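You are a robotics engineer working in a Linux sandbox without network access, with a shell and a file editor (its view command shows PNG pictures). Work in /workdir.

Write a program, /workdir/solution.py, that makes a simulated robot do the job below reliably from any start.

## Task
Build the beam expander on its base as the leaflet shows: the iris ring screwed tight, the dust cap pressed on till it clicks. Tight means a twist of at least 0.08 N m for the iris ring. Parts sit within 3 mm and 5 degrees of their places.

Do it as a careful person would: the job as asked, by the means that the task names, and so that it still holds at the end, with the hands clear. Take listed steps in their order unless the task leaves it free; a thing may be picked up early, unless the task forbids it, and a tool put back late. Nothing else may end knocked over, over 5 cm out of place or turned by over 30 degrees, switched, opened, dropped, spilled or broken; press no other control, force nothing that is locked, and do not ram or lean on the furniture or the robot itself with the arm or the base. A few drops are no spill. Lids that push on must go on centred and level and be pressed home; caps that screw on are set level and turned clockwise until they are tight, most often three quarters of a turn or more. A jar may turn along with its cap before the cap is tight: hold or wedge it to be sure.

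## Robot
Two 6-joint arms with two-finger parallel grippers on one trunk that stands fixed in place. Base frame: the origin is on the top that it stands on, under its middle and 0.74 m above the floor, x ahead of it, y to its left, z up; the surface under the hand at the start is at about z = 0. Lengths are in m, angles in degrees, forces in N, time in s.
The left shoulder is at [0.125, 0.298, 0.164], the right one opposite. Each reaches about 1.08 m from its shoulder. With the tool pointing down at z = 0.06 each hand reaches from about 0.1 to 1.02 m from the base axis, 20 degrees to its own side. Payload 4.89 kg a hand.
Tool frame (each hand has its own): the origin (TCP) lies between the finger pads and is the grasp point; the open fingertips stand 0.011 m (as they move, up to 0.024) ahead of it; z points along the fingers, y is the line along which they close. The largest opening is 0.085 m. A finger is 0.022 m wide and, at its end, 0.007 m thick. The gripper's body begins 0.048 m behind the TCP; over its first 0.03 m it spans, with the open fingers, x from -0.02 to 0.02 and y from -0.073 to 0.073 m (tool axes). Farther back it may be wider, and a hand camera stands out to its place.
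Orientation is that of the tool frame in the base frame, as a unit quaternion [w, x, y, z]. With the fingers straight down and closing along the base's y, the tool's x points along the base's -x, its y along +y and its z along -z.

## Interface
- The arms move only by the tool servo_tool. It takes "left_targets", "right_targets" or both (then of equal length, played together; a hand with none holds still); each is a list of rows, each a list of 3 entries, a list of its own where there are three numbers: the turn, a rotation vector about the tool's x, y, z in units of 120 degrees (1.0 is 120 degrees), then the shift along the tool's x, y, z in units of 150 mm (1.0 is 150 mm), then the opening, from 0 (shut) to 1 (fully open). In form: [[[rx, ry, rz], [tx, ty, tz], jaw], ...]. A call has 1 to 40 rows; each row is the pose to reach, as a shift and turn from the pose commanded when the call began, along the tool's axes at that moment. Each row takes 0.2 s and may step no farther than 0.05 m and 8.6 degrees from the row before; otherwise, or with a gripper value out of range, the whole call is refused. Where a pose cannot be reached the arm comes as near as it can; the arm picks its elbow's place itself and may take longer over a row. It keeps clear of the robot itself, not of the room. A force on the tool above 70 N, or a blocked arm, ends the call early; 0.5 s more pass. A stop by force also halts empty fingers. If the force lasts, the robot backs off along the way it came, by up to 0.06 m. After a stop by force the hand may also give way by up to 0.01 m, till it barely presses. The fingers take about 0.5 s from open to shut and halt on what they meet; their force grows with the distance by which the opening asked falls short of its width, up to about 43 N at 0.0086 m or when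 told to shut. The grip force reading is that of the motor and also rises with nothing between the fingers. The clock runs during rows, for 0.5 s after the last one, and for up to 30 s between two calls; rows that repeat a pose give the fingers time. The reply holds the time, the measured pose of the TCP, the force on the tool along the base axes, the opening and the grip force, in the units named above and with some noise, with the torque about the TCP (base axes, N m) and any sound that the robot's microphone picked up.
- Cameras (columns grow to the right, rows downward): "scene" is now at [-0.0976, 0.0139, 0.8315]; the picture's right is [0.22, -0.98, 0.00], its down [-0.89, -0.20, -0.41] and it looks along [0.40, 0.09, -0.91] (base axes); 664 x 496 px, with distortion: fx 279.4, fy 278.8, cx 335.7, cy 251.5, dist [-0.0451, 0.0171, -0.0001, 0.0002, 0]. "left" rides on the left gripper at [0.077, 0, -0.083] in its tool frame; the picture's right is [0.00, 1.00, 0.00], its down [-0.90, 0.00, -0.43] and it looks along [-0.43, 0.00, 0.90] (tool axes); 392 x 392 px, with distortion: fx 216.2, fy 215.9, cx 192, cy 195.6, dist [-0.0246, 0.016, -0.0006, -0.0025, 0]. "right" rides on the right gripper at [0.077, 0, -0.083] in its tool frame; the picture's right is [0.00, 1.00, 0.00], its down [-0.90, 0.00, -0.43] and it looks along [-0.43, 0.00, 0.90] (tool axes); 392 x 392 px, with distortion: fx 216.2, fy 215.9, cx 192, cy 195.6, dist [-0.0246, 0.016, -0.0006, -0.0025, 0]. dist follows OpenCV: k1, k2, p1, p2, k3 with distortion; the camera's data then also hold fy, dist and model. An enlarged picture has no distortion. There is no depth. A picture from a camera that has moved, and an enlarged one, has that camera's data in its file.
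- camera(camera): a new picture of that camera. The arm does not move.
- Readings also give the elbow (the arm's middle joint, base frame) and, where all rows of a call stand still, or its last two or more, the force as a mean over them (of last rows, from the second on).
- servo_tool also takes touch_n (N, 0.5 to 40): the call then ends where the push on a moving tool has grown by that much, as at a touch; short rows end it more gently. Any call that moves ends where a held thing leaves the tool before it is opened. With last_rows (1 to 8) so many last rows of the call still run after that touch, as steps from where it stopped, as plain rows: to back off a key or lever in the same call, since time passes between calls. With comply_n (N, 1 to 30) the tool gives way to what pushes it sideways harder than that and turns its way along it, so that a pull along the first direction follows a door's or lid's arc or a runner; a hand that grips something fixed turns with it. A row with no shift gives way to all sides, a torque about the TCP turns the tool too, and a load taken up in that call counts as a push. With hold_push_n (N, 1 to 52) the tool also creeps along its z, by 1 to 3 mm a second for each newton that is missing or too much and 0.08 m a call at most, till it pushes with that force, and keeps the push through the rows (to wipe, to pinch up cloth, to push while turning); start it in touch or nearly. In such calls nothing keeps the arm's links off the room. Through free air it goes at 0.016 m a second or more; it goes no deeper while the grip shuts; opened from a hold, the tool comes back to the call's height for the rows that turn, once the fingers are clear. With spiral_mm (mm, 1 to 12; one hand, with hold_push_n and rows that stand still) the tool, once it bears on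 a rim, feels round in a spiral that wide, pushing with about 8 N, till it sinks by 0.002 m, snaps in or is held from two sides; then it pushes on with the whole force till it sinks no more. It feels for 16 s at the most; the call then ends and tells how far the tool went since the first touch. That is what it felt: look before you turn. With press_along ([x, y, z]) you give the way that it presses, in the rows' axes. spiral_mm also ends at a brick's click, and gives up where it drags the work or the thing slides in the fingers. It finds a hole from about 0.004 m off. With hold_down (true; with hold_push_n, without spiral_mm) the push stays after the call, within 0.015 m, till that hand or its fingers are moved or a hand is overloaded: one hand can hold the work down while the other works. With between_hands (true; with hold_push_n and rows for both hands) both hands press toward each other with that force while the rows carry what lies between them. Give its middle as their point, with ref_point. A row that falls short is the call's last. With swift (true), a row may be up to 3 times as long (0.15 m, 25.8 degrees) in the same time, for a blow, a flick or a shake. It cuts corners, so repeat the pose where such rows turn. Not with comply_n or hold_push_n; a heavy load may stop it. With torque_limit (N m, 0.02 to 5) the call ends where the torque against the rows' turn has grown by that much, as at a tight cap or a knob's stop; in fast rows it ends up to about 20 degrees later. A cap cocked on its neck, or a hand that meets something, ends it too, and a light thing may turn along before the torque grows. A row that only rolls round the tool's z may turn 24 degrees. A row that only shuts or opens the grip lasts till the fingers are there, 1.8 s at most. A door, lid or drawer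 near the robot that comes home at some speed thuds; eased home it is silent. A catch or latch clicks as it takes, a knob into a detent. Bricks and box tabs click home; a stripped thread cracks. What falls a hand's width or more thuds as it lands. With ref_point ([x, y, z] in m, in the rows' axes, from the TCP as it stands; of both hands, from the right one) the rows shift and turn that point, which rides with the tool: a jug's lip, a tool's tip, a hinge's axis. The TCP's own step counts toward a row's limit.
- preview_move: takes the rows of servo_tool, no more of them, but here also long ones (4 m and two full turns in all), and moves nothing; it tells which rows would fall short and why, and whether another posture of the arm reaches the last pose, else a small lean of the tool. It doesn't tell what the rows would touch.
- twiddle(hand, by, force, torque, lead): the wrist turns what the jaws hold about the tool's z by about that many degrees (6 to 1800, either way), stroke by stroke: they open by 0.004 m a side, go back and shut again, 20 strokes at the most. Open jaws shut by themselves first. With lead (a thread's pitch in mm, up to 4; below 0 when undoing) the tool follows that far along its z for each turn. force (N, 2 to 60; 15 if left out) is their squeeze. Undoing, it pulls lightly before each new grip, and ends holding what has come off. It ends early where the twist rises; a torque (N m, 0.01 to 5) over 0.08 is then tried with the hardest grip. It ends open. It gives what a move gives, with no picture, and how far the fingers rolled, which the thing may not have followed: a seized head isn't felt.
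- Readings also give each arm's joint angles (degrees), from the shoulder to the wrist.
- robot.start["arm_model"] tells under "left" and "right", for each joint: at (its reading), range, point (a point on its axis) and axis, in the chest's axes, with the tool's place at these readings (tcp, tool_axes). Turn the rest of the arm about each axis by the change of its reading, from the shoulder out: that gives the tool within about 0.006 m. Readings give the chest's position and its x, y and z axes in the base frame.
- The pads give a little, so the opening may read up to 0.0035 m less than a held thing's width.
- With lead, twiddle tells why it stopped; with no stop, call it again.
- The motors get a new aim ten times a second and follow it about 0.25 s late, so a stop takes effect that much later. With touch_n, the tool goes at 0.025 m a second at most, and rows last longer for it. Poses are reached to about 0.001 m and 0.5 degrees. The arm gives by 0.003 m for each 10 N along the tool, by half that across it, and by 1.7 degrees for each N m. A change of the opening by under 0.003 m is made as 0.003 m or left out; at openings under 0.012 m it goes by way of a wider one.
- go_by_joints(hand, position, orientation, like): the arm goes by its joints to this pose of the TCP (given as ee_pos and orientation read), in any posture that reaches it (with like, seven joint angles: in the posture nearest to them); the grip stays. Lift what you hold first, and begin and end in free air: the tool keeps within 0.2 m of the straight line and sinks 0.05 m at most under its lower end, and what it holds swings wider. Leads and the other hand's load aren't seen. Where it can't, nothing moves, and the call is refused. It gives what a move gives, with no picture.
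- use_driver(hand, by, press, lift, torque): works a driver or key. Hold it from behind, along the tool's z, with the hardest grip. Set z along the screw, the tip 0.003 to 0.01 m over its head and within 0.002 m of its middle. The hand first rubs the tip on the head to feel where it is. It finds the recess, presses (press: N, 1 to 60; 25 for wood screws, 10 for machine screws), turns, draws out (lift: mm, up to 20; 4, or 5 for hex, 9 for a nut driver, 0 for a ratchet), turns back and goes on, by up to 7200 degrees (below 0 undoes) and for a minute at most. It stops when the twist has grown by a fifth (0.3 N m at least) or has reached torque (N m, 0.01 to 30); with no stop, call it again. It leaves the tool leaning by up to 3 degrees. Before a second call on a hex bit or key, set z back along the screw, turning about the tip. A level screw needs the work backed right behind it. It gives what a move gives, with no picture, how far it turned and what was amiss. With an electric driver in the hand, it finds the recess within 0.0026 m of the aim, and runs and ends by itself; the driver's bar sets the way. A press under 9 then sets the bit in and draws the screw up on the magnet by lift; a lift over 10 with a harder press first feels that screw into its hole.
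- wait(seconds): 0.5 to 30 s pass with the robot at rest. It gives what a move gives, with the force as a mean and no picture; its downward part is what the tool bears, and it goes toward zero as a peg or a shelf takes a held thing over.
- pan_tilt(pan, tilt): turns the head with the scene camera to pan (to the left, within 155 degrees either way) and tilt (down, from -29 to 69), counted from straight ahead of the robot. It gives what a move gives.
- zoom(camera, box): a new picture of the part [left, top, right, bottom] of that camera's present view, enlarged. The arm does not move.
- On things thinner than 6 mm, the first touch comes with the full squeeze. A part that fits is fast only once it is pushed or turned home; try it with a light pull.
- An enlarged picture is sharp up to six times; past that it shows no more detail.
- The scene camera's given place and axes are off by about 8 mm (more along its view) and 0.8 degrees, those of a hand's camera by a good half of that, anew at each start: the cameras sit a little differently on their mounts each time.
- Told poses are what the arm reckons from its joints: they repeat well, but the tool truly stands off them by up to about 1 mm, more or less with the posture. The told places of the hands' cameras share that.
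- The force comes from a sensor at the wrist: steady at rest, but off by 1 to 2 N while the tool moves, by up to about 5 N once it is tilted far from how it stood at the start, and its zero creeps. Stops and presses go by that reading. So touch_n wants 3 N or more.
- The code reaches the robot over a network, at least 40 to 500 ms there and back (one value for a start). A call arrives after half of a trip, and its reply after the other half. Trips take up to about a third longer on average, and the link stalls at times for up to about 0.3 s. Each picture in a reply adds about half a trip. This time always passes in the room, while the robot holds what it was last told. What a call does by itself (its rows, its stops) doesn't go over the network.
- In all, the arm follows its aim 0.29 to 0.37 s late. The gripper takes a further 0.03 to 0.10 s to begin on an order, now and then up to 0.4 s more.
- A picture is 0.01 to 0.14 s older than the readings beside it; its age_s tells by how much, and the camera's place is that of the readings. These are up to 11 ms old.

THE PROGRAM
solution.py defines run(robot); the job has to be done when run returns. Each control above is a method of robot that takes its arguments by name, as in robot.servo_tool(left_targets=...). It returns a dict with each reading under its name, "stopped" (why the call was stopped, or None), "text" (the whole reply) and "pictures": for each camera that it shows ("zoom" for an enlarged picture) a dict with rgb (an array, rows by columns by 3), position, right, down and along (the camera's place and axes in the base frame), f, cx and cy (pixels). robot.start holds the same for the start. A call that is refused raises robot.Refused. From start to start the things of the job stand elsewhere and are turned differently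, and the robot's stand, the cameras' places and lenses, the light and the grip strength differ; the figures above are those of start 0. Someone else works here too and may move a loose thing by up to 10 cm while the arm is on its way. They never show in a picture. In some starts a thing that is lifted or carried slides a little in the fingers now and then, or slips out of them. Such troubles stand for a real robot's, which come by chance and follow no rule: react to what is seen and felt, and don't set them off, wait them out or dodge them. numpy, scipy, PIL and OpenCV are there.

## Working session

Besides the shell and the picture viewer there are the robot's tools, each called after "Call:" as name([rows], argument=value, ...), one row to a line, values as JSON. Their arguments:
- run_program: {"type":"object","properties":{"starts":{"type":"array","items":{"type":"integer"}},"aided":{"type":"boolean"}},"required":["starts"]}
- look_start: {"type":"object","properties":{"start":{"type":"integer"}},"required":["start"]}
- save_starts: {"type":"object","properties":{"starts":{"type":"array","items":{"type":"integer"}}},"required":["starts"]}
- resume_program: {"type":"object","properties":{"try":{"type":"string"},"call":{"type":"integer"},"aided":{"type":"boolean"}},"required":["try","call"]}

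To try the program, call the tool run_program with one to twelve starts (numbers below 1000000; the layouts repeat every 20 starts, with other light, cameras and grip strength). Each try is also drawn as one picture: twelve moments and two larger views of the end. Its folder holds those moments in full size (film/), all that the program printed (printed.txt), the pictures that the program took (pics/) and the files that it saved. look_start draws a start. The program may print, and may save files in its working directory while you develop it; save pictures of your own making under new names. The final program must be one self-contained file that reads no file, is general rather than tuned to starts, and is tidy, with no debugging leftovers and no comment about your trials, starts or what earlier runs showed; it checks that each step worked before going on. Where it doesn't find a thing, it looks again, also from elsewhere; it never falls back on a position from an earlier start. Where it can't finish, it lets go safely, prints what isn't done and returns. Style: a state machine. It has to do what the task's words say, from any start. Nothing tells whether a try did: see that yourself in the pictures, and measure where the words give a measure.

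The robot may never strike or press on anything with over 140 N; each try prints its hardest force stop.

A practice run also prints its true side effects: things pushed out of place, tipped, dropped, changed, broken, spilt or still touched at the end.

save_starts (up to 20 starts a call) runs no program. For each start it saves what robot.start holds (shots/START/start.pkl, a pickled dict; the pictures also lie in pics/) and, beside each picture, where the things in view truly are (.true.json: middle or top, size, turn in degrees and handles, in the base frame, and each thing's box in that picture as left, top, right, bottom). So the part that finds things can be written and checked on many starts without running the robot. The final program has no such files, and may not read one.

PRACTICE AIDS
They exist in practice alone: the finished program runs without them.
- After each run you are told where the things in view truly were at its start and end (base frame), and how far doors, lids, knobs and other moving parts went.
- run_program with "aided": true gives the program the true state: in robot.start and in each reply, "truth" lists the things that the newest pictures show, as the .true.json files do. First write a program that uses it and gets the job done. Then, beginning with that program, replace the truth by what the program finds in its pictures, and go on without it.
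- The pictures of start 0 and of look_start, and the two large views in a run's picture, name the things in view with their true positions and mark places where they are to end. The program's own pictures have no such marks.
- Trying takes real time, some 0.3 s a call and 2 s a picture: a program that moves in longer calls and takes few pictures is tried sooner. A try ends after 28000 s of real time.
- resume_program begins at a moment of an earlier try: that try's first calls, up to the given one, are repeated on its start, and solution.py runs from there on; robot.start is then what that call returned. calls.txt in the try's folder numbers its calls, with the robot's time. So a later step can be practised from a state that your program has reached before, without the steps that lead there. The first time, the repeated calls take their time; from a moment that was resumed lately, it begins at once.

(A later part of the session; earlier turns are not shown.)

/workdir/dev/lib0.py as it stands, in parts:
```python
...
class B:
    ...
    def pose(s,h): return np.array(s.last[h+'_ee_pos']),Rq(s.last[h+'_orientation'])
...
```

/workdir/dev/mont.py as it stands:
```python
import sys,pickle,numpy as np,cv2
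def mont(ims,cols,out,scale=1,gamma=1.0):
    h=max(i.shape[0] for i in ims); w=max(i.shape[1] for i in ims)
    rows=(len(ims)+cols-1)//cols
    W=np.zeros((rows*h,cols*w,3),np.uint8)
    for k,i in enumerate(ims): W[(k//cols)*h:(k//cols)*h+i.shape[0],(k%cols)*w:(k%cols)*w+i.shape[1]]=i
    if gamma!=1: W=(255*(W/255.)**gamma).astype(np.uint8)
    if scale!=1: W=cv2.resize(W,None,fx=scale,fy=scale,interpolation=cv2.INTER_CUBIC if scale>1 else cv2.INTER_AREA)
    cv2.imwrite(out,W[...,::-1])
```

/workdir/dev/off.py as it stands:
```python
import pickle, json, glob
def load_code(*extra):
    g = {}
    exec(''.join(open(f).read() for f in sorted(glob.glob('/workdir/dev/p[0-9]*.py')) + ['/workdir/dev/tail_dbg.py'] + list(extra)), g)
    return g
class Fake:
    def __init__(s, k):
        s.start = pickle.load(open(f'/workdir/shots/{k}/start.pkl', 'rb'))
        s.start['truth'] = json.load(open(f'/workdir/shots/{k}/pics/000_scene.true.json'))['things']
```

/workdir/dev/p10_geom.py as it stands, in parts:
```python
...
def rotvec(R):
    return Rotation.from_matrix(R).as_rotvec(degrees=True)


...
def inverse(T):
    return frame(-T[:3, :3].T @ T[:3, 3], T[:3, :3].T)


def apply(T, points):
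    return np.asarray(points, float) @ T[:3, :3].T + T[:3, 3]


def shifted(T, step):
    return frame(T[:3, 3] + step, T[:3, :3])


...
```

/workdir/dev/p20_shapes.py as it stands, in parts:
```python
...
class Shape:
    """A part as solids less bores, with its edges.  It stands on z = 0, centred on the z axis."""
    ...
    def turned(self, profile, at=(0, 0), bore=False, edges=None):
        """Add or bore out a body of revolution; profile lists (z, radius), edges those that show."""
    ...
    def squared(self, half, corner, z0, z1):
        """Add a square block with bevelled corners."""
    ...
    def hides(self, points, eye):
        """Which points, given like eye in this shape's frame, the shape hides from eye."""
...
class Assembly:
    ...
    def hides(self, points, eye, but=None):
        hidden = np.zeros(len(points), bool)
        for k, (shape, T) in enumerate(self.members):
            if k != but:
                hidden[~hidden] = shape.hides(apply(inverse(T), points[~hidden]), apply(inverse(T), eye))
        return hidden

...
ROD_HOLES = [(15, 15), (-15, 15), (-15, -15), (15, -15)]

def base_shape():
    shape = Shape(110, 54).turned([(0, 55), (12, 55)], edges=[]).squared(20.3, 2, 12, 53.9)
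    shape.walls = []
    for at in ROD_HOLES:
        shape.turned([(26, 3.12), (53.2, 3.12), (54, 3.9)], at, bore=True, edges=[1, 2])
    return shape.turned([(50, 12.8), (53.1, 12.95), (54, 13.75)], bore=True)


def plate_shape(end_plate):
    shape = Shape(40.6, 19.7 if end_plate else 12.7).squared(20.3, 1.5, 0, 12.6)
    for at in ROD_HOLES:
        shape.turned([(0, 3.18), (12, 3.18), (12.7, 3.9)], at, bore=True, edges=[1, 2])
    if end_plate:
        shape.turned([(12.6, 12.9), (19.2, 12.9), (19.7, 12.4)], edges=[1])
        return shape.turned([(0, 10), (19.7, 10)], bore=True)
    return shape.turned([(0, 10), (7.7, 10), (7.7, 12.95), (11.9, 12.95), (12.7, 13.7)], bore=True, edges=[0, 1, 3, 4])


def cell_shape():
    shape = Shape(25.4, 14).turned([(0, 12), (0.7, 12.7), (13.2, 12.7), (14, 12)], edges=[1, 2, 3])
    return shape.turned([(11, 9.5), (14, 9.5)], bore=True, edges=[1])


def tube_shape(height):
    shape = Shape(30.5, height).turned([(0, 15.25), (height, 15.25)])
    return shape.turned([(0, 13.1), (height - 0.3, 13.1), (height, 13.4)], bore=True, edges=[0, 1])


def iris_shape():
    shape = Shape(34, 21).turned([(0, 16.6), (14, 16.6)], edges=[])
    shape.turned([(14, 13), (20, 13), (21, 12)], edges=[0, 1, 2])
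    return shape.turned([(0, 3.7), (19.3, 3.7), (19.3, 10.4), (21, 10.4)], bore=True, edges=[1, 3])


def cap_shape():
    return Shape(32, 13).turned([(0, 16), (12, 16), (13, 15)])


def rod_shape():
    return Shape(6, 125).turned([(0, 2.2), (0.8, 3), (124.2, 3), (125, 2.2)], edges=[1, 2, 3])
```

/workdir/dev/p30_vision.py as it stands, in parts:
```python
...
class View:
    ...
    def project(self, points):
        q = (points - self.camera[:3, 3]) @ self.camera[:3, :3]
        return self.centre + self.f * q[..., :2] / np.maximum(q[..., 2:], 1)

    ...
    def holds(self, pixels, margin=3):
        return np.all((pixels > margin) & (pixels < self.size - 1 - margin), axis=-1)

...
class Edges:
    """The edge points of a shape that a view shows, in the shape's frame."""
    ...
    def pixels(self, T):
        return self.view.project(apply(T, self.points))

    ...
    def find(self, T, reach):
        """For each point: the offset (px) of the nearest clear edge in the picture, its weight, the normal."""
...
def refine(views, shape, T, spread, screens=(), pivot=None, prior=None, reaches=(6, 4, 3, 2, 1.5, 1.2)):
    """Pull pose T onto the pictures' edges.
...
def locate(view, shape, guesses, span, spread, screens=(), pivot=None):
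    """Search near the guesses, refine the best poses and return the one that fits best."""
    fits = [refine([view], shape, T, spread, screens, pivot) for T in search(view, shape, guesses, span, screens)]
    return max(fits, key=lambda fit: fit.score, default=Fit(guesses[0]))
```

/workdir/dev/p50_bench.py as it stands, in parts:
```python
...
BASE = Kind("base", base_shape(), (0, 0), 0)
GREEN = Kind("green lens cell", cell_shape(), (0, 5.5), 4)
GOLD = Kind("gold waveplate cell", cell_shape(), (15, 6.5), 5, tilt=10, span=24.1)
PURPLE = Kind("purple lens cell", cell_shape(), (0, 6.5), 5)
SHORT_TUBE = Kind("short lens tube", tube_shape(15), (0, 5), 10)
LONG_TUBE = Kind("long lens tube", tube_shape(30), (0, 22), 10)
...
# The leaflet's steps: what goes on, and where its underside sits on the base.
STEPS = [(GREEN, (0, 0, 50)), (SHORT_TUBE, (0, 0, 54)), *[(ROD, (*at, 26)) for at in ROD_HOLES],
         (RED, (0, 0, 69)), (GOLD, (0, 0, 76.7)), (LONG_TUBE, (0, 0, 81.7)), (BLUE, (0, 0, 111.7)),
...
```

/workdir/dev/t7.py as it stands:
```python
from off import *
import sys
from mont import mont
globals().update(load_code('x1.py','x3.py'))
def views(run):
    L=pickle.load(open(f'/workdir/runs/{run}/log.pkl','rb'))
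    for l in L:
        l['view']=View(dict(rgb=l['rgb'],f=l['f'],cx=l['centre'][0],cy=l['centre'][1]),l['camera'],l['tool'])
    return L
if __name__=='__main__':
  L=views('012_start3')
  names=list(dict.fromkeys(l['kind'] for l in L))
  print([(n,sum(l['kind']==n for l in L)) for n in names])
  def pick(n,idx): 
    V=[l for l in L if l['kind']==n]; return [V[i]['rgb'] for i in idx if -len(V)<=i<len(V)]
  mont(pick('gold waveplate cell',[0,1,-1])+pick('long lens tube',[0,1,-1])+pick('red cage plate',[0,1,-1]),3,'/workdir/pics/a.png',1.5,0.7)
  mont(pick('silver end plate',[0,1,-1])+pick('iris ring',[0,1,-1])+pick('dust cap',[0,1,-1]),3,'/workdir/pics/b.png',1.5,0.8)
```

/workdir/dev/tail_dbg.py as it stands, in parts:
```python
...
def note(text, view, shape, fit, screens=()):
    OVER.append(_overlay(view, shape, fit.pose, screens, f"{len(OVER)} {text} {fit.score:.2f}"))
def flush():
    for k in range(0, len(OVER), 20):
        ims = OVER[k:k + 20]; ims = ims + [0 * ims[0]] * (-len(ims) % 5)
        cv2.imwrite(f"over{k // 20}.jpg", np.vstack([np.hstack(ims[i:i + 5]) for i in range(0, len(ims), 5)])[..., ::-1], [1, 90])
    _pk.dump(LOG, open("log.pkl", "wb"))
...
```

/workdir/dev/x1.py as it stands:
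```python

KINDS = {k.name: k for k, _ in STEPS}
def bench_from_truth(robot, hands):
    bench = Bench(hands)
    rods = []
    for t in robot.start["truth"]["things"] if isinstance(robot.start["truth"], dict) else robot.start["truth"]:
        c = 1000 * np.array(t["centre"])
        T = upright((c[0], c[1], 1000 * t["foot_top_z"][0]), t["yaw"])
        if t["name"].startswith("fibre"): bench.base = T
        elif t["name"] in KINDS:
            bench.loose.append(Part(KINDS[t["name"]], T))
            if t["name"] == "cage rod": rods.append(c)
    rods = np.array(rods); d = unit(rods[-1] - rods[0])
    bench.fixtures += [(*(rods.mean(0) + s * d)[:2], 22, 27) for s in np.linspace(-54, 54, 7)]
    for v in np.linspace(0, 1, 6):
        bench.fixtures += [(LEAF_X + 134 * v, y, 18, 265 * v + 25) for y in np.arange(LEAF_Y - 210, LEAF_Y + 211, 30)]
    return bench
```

View /workdir/pics/a.png

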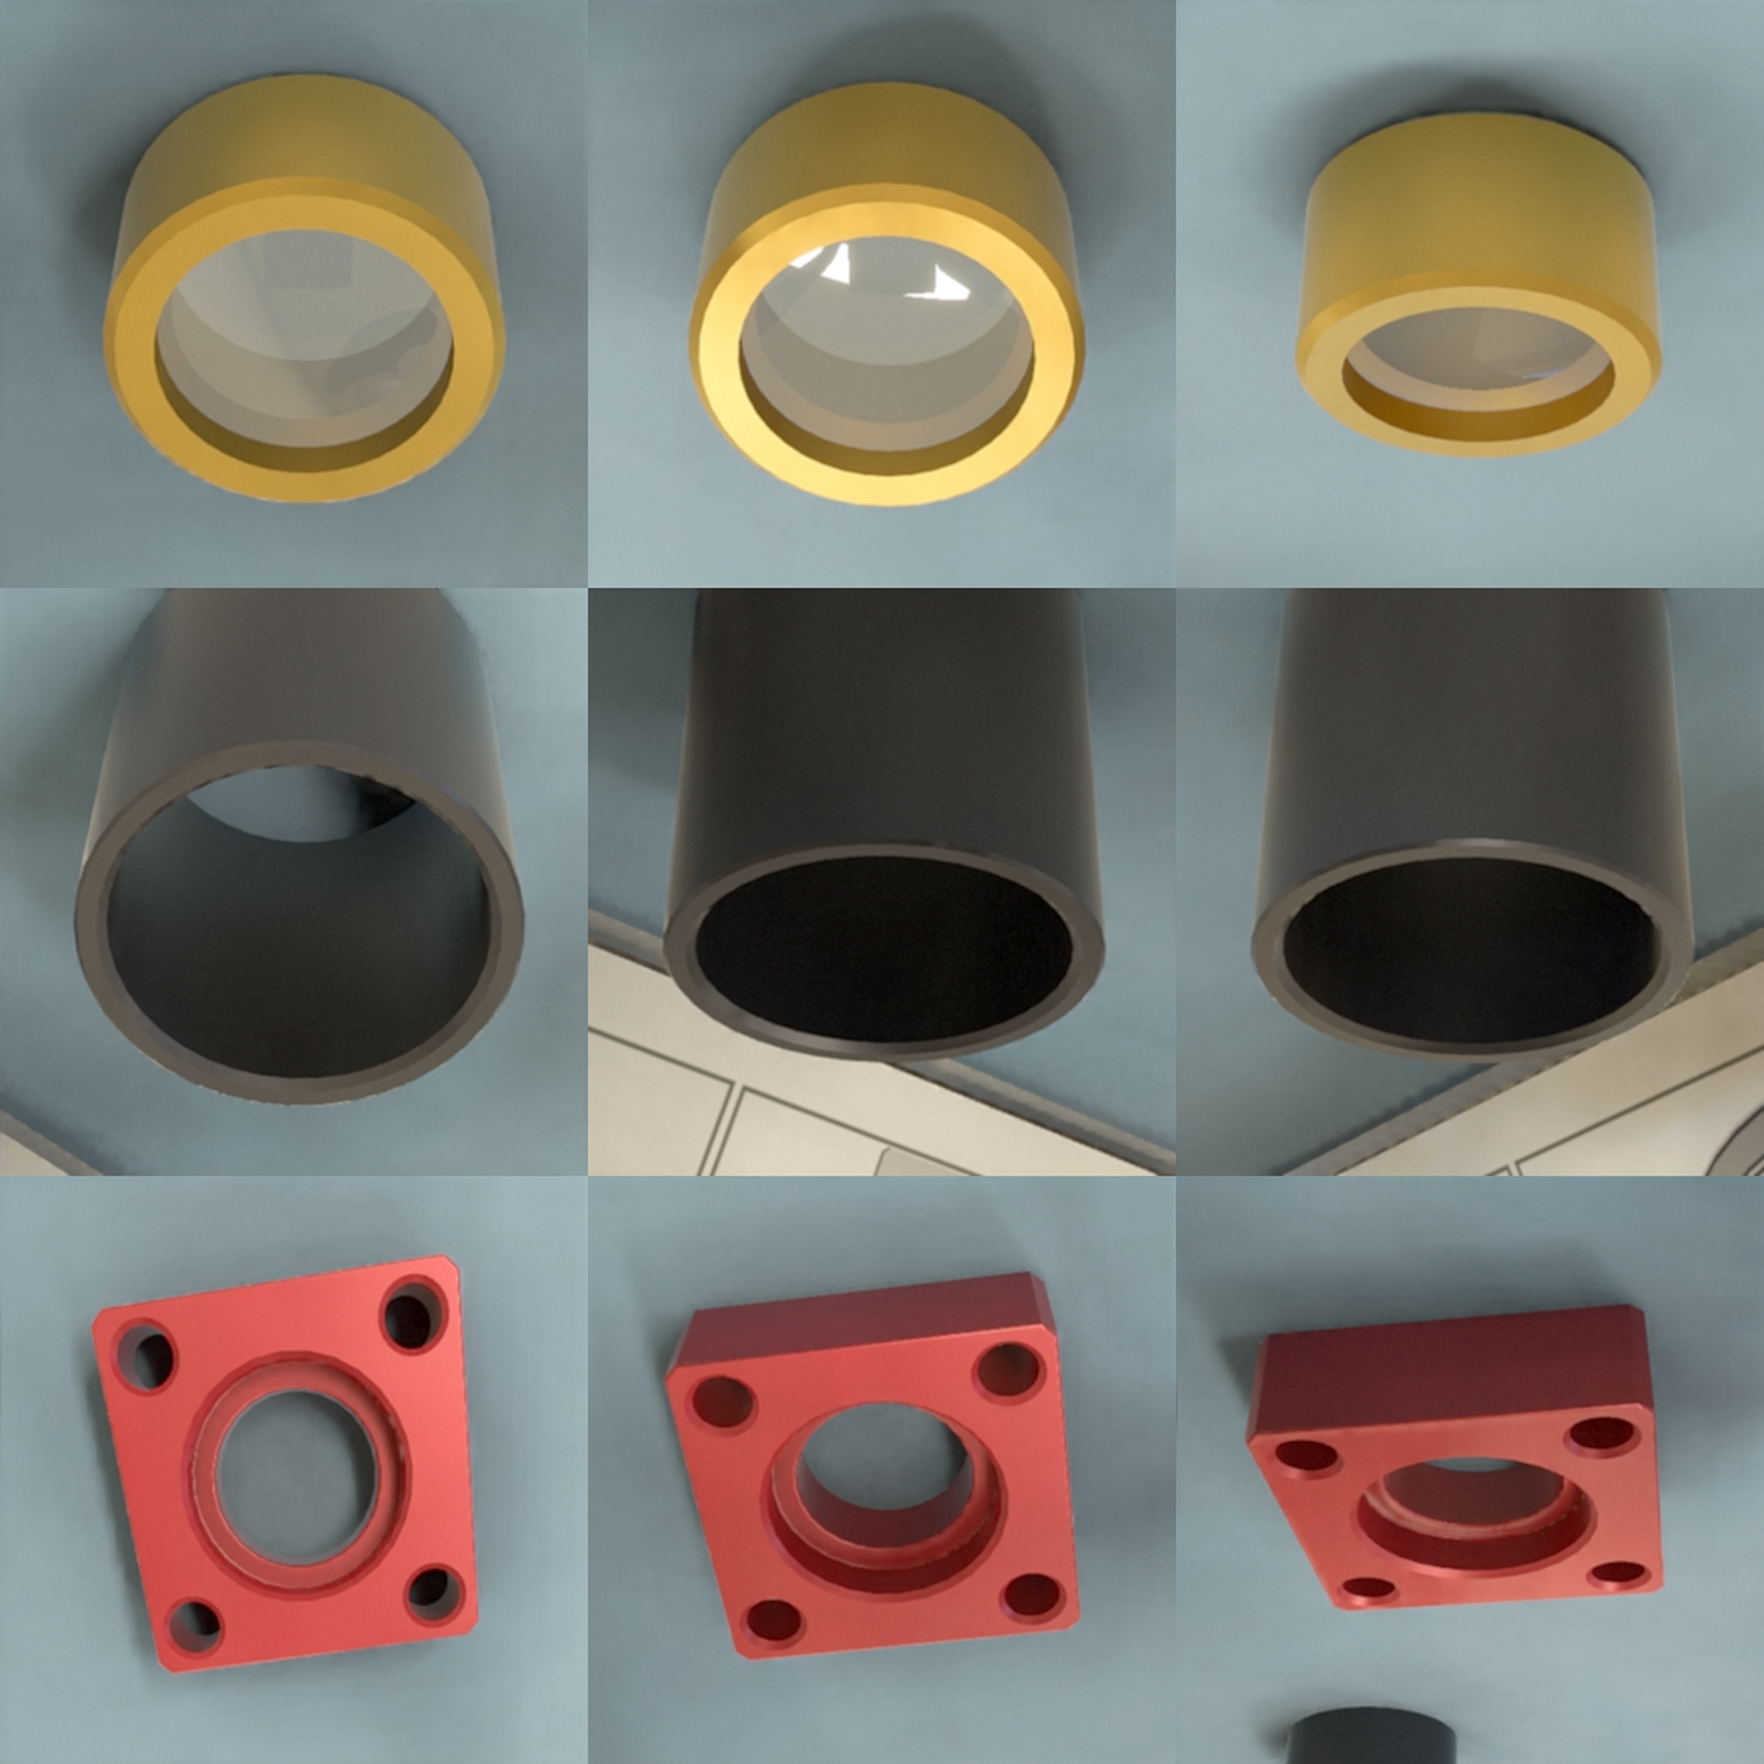

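View /workdir/pics/b.png

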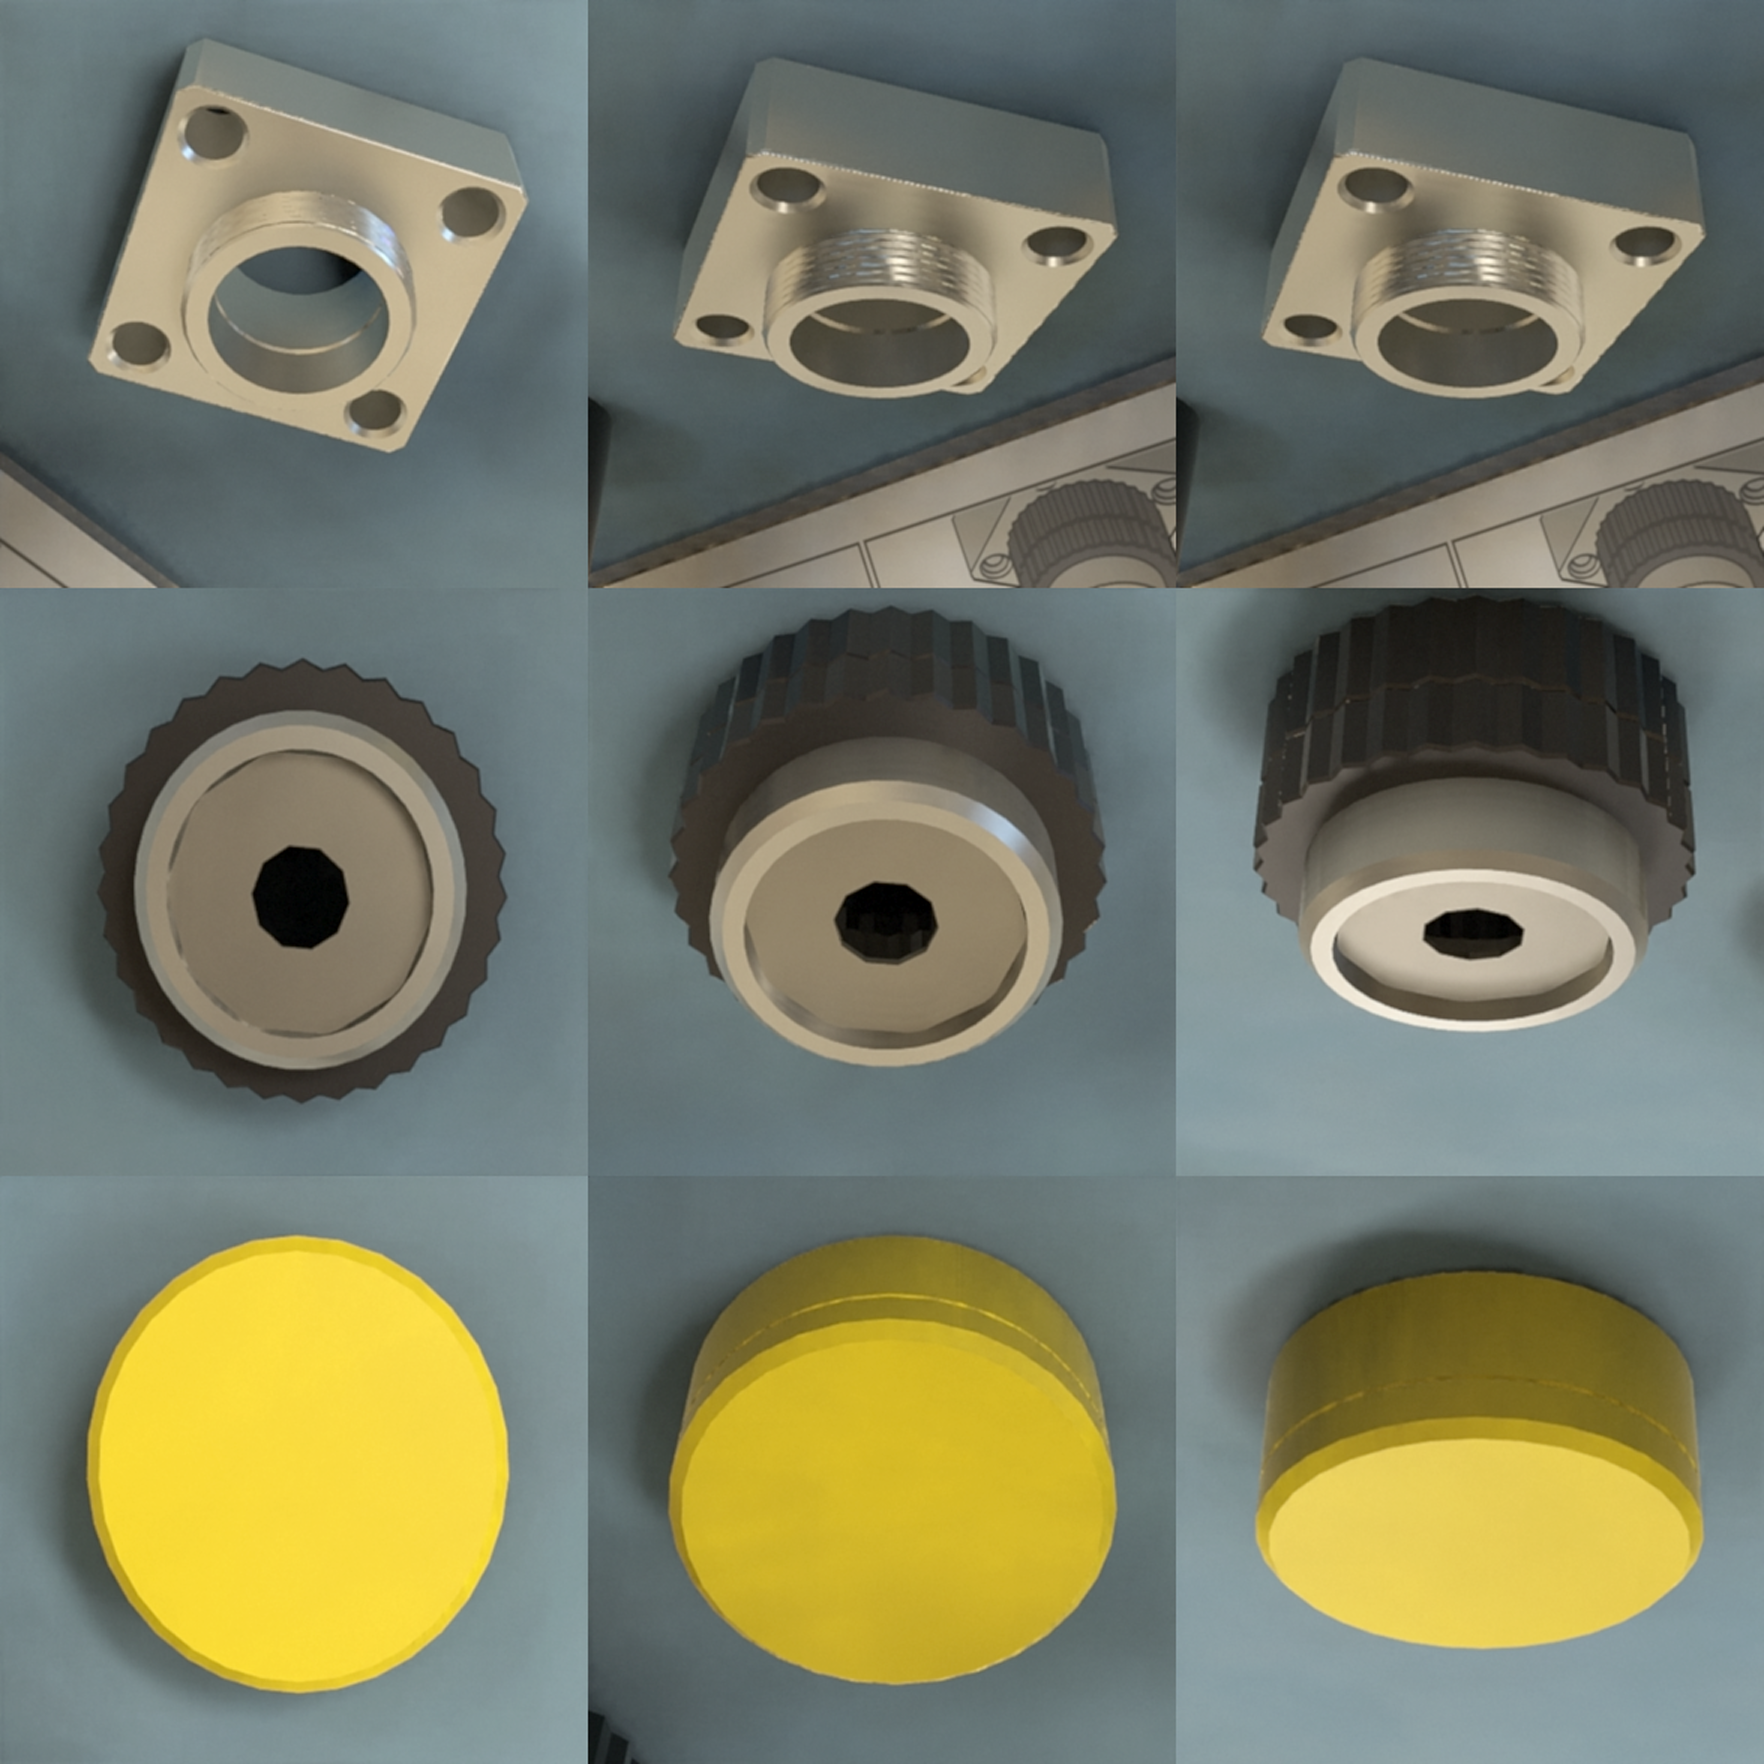

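```bash
cd /workdir/dev; cat > t8.py <<'E'
from t7 import *
L=views('012_start3')
def circle(r,z,at=(0,0),n=120):
    a=np.linspace(0,2*np.pi,n,endpoint=False); rad=np.c_[np.cos(a),np.sin(a),0*a]
    return rad*r+[*at,z],np.cross(Z,rad)
def fitdims(name,make,x0,sd,spread):
    V=[l['view'] for l in L if l['kind'] in name]; P=[l['pose'] for l in L if l['kind'] in name]; K=[l['kind'] for l in L if l['kind'] in name]
    x=np.array(x0,float); Ts=[]
    for v,T,k in zip(V,P,K): Ts.append(locate(v,make(x,k),[T],3,(2,2,.1,0,0,spread)).pose)
    for it,reach in enumerate((4,3,2,2,1.5,1.5,1.2,1.2)):
        A=np.diag(np.array(sd,float)**-2); b=-(x-x0)/np.array(sd)**2
        for name_k in set(K):
            idx=[i for i,k in enumerate(K) if k==name_k]
            T=refine([V[i] for i in idx],make(x,name_k),Ts[idx[0]],(2,2,.3,0,0,spread),prior=shifted(Ts[idx[0]],(-0.2-Ts[idx[0]][2,3])*Z),reaches=(reach,reach)).pose
            for i in idx: Ts[i]=T
        for v,T,k in zip(V,Ts,K):
            sh=make(x,k); eye=apply(inverse(T),v.camera[:3,3])
            seen=~sh.hides(sh.points,eye)&v.holds(v.project(apply(T,sh.points)))
            e=Edges(v,sh.points[seen],sh.tangents[seen],sh.groups[seen]); off,w,n=e.find(T,reach); here=e.pixels(T)
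            J=[]
            for j in range(len(x)):
                s2=make(x+1e-4*np.eye(len(x))[j],k)
                J.append(((v.project(apply(T,s2.points[seen]))-here)*n).sum(1)/1e-4 if len(s2.points)==len(sh.points) else 0*off)
            J=np.array(J).T; A+=J.T@(J*w[:,None]); b+=J.T@(off*w)
        x=x+np.linalg.solve(A,b)
    print(name,x,'z',[round(T[2,3],2) for T in Ts][::3])
    for v,T,k in zip(V,Ts,K):
        f=refine([v],make(x,k),T,(1,1,0,0,0,0),reaches=(1.5,)); f2=refine([v],make(x,k),T,(3,3,3,3,3,0),reaches=(3,2,1.5,1.2))
        print('    ',round(f.score,2),f2.pose[:3,3]-T[:3,3],rotvec(T[:3,:3].T@f2.pose[:3,:3]))
        note(k,v,make(x,k),f)
def cell(x,k):
    R,H,c,cb,ri=x; return Shape(25.4,H).turned([(0,R-cb),(cb,R),(H-c,R),(H,R-c)],edges=[1,2,3]).turned([(11,ri),(H+1e-6,ri)],bore=True,edges=[1])
fitdims(('green lens cell','gold waveplate cell'),cell,[12.7,14,.9,.7,9.5],[.3,.3,.4,.5,.3],0)
def tube(x,k):
    R,H,HL,c,cb,ri,ci,cib=x; H=H if 'short' in k else HL
    return Shape(30.5,H).turned([(0,R-cb),(cb,R),(H-c,R),(H,R-c)],edges=[1,2,3]).turned([(0,ri+cib),(cib,ri),(H-ci,ri),(H,ri+ci)],bore=True,edges=[1,2,3])
fitdims(('short lens tube','long lens tube'),tube,[15.25,15,30,.6,.6,13.1,.6,.6],[.3]*8,0)
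def plate(x,k):
    half,corner,H,rh,ch,rb,d,rp,cp=x[:9]
    s=Shape(40.6,20).squared(half,corner,0,H-.01)
    for at in ROD_HOLES: s.turned([(0,rh),(H-ch,rh),(H,rh+ch)],at,bore=True,edges=[1,2])
    if 'red' in k: return s.turned([(0,rb),(H-d,rb),(H-d,rp),(H-cp,rp),(H,rp+cp)],bore=True,edges=[1,3,4])
    R,HB,c,ri=x[9:]
    return s.turned([(H-.1,R),(HB-c,R),(HB,R-c)],edges=[1,2]).turned([(0,ri),(HB,ri)],bore=True,edges=[1])
fitdims(('red cage plate','silver end plate'),plate,[20.3,1.5,12.7,3.18,.75,10,5,12.95,.8,12.9,19.7,.8,10],[.3]*13,2)
def iris(x,k):
    R,H,c,ri,rh,zh,zb=x
    return Shape(34,21.5).turned([(0,16.5),(zb,16.5)],edges=[]).turned([(zb,R),(H-c,R),(H,R-c)]).turned([(0,rh),(zh,rh),(zh,ri),(H,ri)],bore=True,edges=[1,3])
fitdims(('iris ring',),iris,[13,21,1,10.4,3.7,19.3,14],[.4]*7,0)
def cap(x,k):
    R,H,c,cb=x; return Shape(32,13.5).turned([(0,R-cb),(cb,R),(H-c,R),(H,R-c)],edges=[1,2,3])
fitdims(('dust cap',),cap,[16,13,1,.4],[.4]*4,0)
import os; os.chdir('/workdir/pics'); flush(); os.remove('log.pkl')
E
python3 t8.py
```

```text
('green lens cell', 'gold waveplate cell') [12.69 13.99  0.8   0.66  9.44] z [np.float64(0.12), np.float64(0.12), np.float64(0.08)]
     1.0 [ 0.1   0.07 -0.07] [-0.42  0.14  0.  ]
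     0.92 [-0.01 -0.02  0.03] [-0.05  0.09 -0.  ]
     0.88 [-0.13 -0.21 -0.18] [0.08 0.05 0.  ]
     0.9 [0.01 0.1  0.  ] [-0.05 -0.16  0.  ]
     0.92 [-0.34 -0.35 -0.13] [ 0.06 -0.1   0.  ]
     0.95 [-0.02  0.15  0.01] [ 0.08  0.12 -0.  ]
     0.94 [-0.02 -0.07 -0.08] [-0.12 -0.04  0.  ]
     0.95 [-0.02  0.06  0.09] [ 0.08 -0.15 -0.  ]
     0.93 [-0.22 -0.09 -0.11] [-0.09  0.    0.  ]
('short lens tube', 'long lens tube') [15.23 14.96 29.97  0.3   0.24 13.01  0.61  0.64] z [np.float64(0.28), np.float64(0.28), np.float64(0.26)]
     0.86 [-0.19  0.18  0.16] [ 0.06  0.04 -0.  ]
     0.85 [-0.01 -0.15  0.1 ] [-0.04 -0.03 -0.  ]
     0.88 [-0.09 -0.   -0.15] [ 0.02 -0.01 -0.  ]
     0.83 [-0.07  0.06  0.18] [0.1 0.  0. ]
     0.89 [-0.01  0.08 -0.07] [ 0.04  0.04 -0.  ]
     0.85 [0.11 0.23 0.09] [ 0.12 -0.06 -0.  ]
     0.72 [-0.15  0.22 -0.17] [ 0.12 -0.03  0.  ]
     0.77 [ 0.6   0.48 -0.39] [0.12 0.14 0.  ]
     0.76 [ 0.65 -0.56 -0.36] [ 0.33 -0.02  0.  ]
('red cage plate', 'silver end plate') [20.2   1.24 12.65  3.13  0.7  10.    5.13 12.85  0.7  12.87 19.74  0.6   9.85] z [np.float64(0.07), np.float64(0.07), np.float64(0.45)]
     0.94 [-0.31  0.08  0.2 ] [-0.02  0.24  0.  ]
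     0.94 [0.21 0.04 0.04] [ 0.01 -0.01 -0.  ]
     0.94 [ 0.17 -0.1  -0.01] [ 0.03 -0.07  0.  ]
     0.89 [-0.15  0.04  0.11] [ 0.04  0.05 -0.  ]
     0.91 [-0.22 -0.2   0.2 ] [-0.03  0.05  0.  ]
     0.78 [-0.05  0.15 -0.33] [-0.3   0.14 -0.  ]
     0.85 [ 0.4  -0.16 -0.1 ] [ 0.17  0.07 -0.  ]
('iris ring',) [13.01 21.01  0.99 10.41  3.72 19.27 14.05] z [np.float64(0.14), np.float64(0.14)]
     0.96 [-0.03  0.29  0.12] [-0.1   0.16 -0.01]
     0.87 [0.06 0.07 0.05] [-0.03 -0.01 -0.  ]
     0.88 [ 0.15 -0.04  0.1 ] [-0.12  0.02  0.  ]
     0.89 [-0.19  0.11  0.11] [-0.02 -0.06  0.  ]
     0.9 [0.06 0.01 0.05] [-0.08  0.05 -0.  ]
     0.86 [-0.24  0.05 -0.19] [ 0.07 -0.02 -0.  ]
('dust cap',) [15.79 13.05  1.04  0.28] z [np.float64(0.2), np.float64(0.2)]
     1.0 [ 0.07  0.02 -0.11] [ 0.15 -0.01 -0.  ]
     0.9 [-0.12  0.14 -0.17] [-0.16  0.01 -0.  ]
     0.93 [ 0.02 -0.09 -0.03] [ 0.   -0.19  0.  ]
     0.91 [0.14 0.35 0.19] [0.04 0.11 0.  ]
     0.96 [-0.19  0.07 -0.03] [-0.06 -0.15  0.  ]
```

```bash
cd /workdir/dev; python3 - <<'E'
s=open('t8.py').read()
a=s.index("def cell(x,k)"); 
open('t9.py','w').write(s[:a]+'''
def rod(x,k):
    R,H,c,cz=x; return Shape(6.2,126).turned([(0,2.2),(.8,R),(H-cz,R),(H,R-c)],edges=[2,3])
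fitdims(('cage rod',),rod,[3,125,.8,.8],[.3,.5,.4,.4],0) if 0 else None
V=[l for l in L if l['kind']=='cage rod']
for c in (.6,.7,.8,.9,1.0):
    sh=rod([3,125,c,c],0); T=locate(V[0]['view'],sh,[V[0]['pose']],3,(2,2,.1,0,0,0)).pose
    fs=[refine([l['view']],sh,T,(1,1,1,.3,.3,0)) for l in V]
    print(c,np.array([f.score for f in fs]),np.array([apply(f.pose,125*Z) for f in fs]).std(0),np.array([apply(f.pose,125*Z) for f in fs]).mean(0))
mont([l['rgb'] for l in V[:6]],3,'/workdir/pics/a.png',1.2,.8)
''')
E
python3 t9.py; python3 - <<'E'
s=open('/workdir/dev/p20_shapes.py').read()
a=s.index("def base_shape"); 
s=s[:a]+'''def base_shape():
    shape = Shape(110, 54).turned([(0, 55), (12, 55)], edges=[]).squared(20.25, 2, 12, 53.95)
    shape.walls = []
    for at in ROD_HOLES:
        shape.turned([(26, 3.13), (53.3, 3.13), (54, 3.85)], at, bore=True, edges=[1, 2])
    return shape.turned([(49, 12.85), (53.2, 12.85), (54, 13.65)], bore=True)


def plate_shape(end_plate):
    shape = Shape(40.6, 19.7 if end_plate else 12.7).squared(20.22, 1.25, 0, 12.65)
    for at in ROD_HOLES:
        shape.turned([(0, 3.13), (12, 3.13), (12.7, 3.85)], at, bore=True, edges=[1, 2])
    if end_plate:
        shape.turned([(12.6, 12.87), (19.1, 12.87), (19.7, 12.27)], edges=[1, 2])
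        return shape.turned([(0, 9.85), (19.7, 9.85)], bore=True)
    return shape.turned([(0, 10), (7.6, 10), (7.6, 12.85), (12, 12.85), (12.7, 13.55)], bore=True, edges=[1, 3, 4])


def cell_shape():
    shape = Shape(25.4, 14).turned([(0, 12), (0.7, 12.7), (13.2, 12.7), (14, 11.9)], edges=[1, 2, 3])
    return shape.turned([(11, 9.45), (14, 9.45)], bore=True, edges=[1])


def tube_shape(height):
    shape = Shape(30.5, height).turned([(0, 15), (0.25, 15.24), (height - 0.3, 15.24), (height, 14.94)], edges=[1, 2])
    return shape.turned([(0, 13.6), (0.6, 13), (height - 0.6, 13), (height, 13.6)], bore=True, edges=[1, 2, 3])


def iris_shape():
    shape = Shape(34, 21).turned([(0, 16.6), (14, 16.6)], edges=[])
    shape.walls = []
    shape.turned([(14, 13), (20, 13), (21, 12)])
    return shape.turned([(0, 3.7), (19.3, 3.7), (19.3, 10.4), (21, 10.4)], bore=True, edges=[1, 3])


def cap_shape():
    return Shape(31.6, 13).turned([(0, 15.5), (0.3, 15.8), (12, 15.8), (13, 14.8)], edges=[1, 2, 3])


def rod_shape():
    return Shape(6, 125).turned([(0, 2.2), (0.8, 3), (124.2, 3), (125, 2.2)], edges=[1, 2, 3])
'''
open('/workdir/dev/p20_shapes.py','w').write(s)
s=open('/workdir/dev/p50_bench.py').read()
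s=s.replace("(GREEN, (0, 0, 50))","(GREEN, (0, 0, 49))").replace('cell_shape(), (0, 5.5), 4)','cell_shape(), (0, 6), 5)')
open('/workdir/dev/p50_bench.py','w').write(s)
E
```

```text
0.6 [0.81 0.62 0.8  0.75 0.77 0.66 0.76] [0.1  0.15 0.26] [372.18 199.81 129.01]
0.7 [0.8  0.63 0.8  0.72 0.79 0.62 0.77] [0.14 0.15 0.26] [372.17 199.82 129.04]
0.8 [0.92 0.66 0.94 0.84 0.77 0.74 0.95] [0.18 0.16 0.26] [372.17 199.83 129.08]
0.9 [0.94 0.75 0.96 0.92 0.87 0.81 0.99] [0.16 0.16 0.18] [372.2  199.83 129.2 ]
1.0 [0.91 0.7  0.79 0.92 0.89 0.82 0.99] [0.15 0.15 0.19] [372.21 199.82 129.3 ]
```

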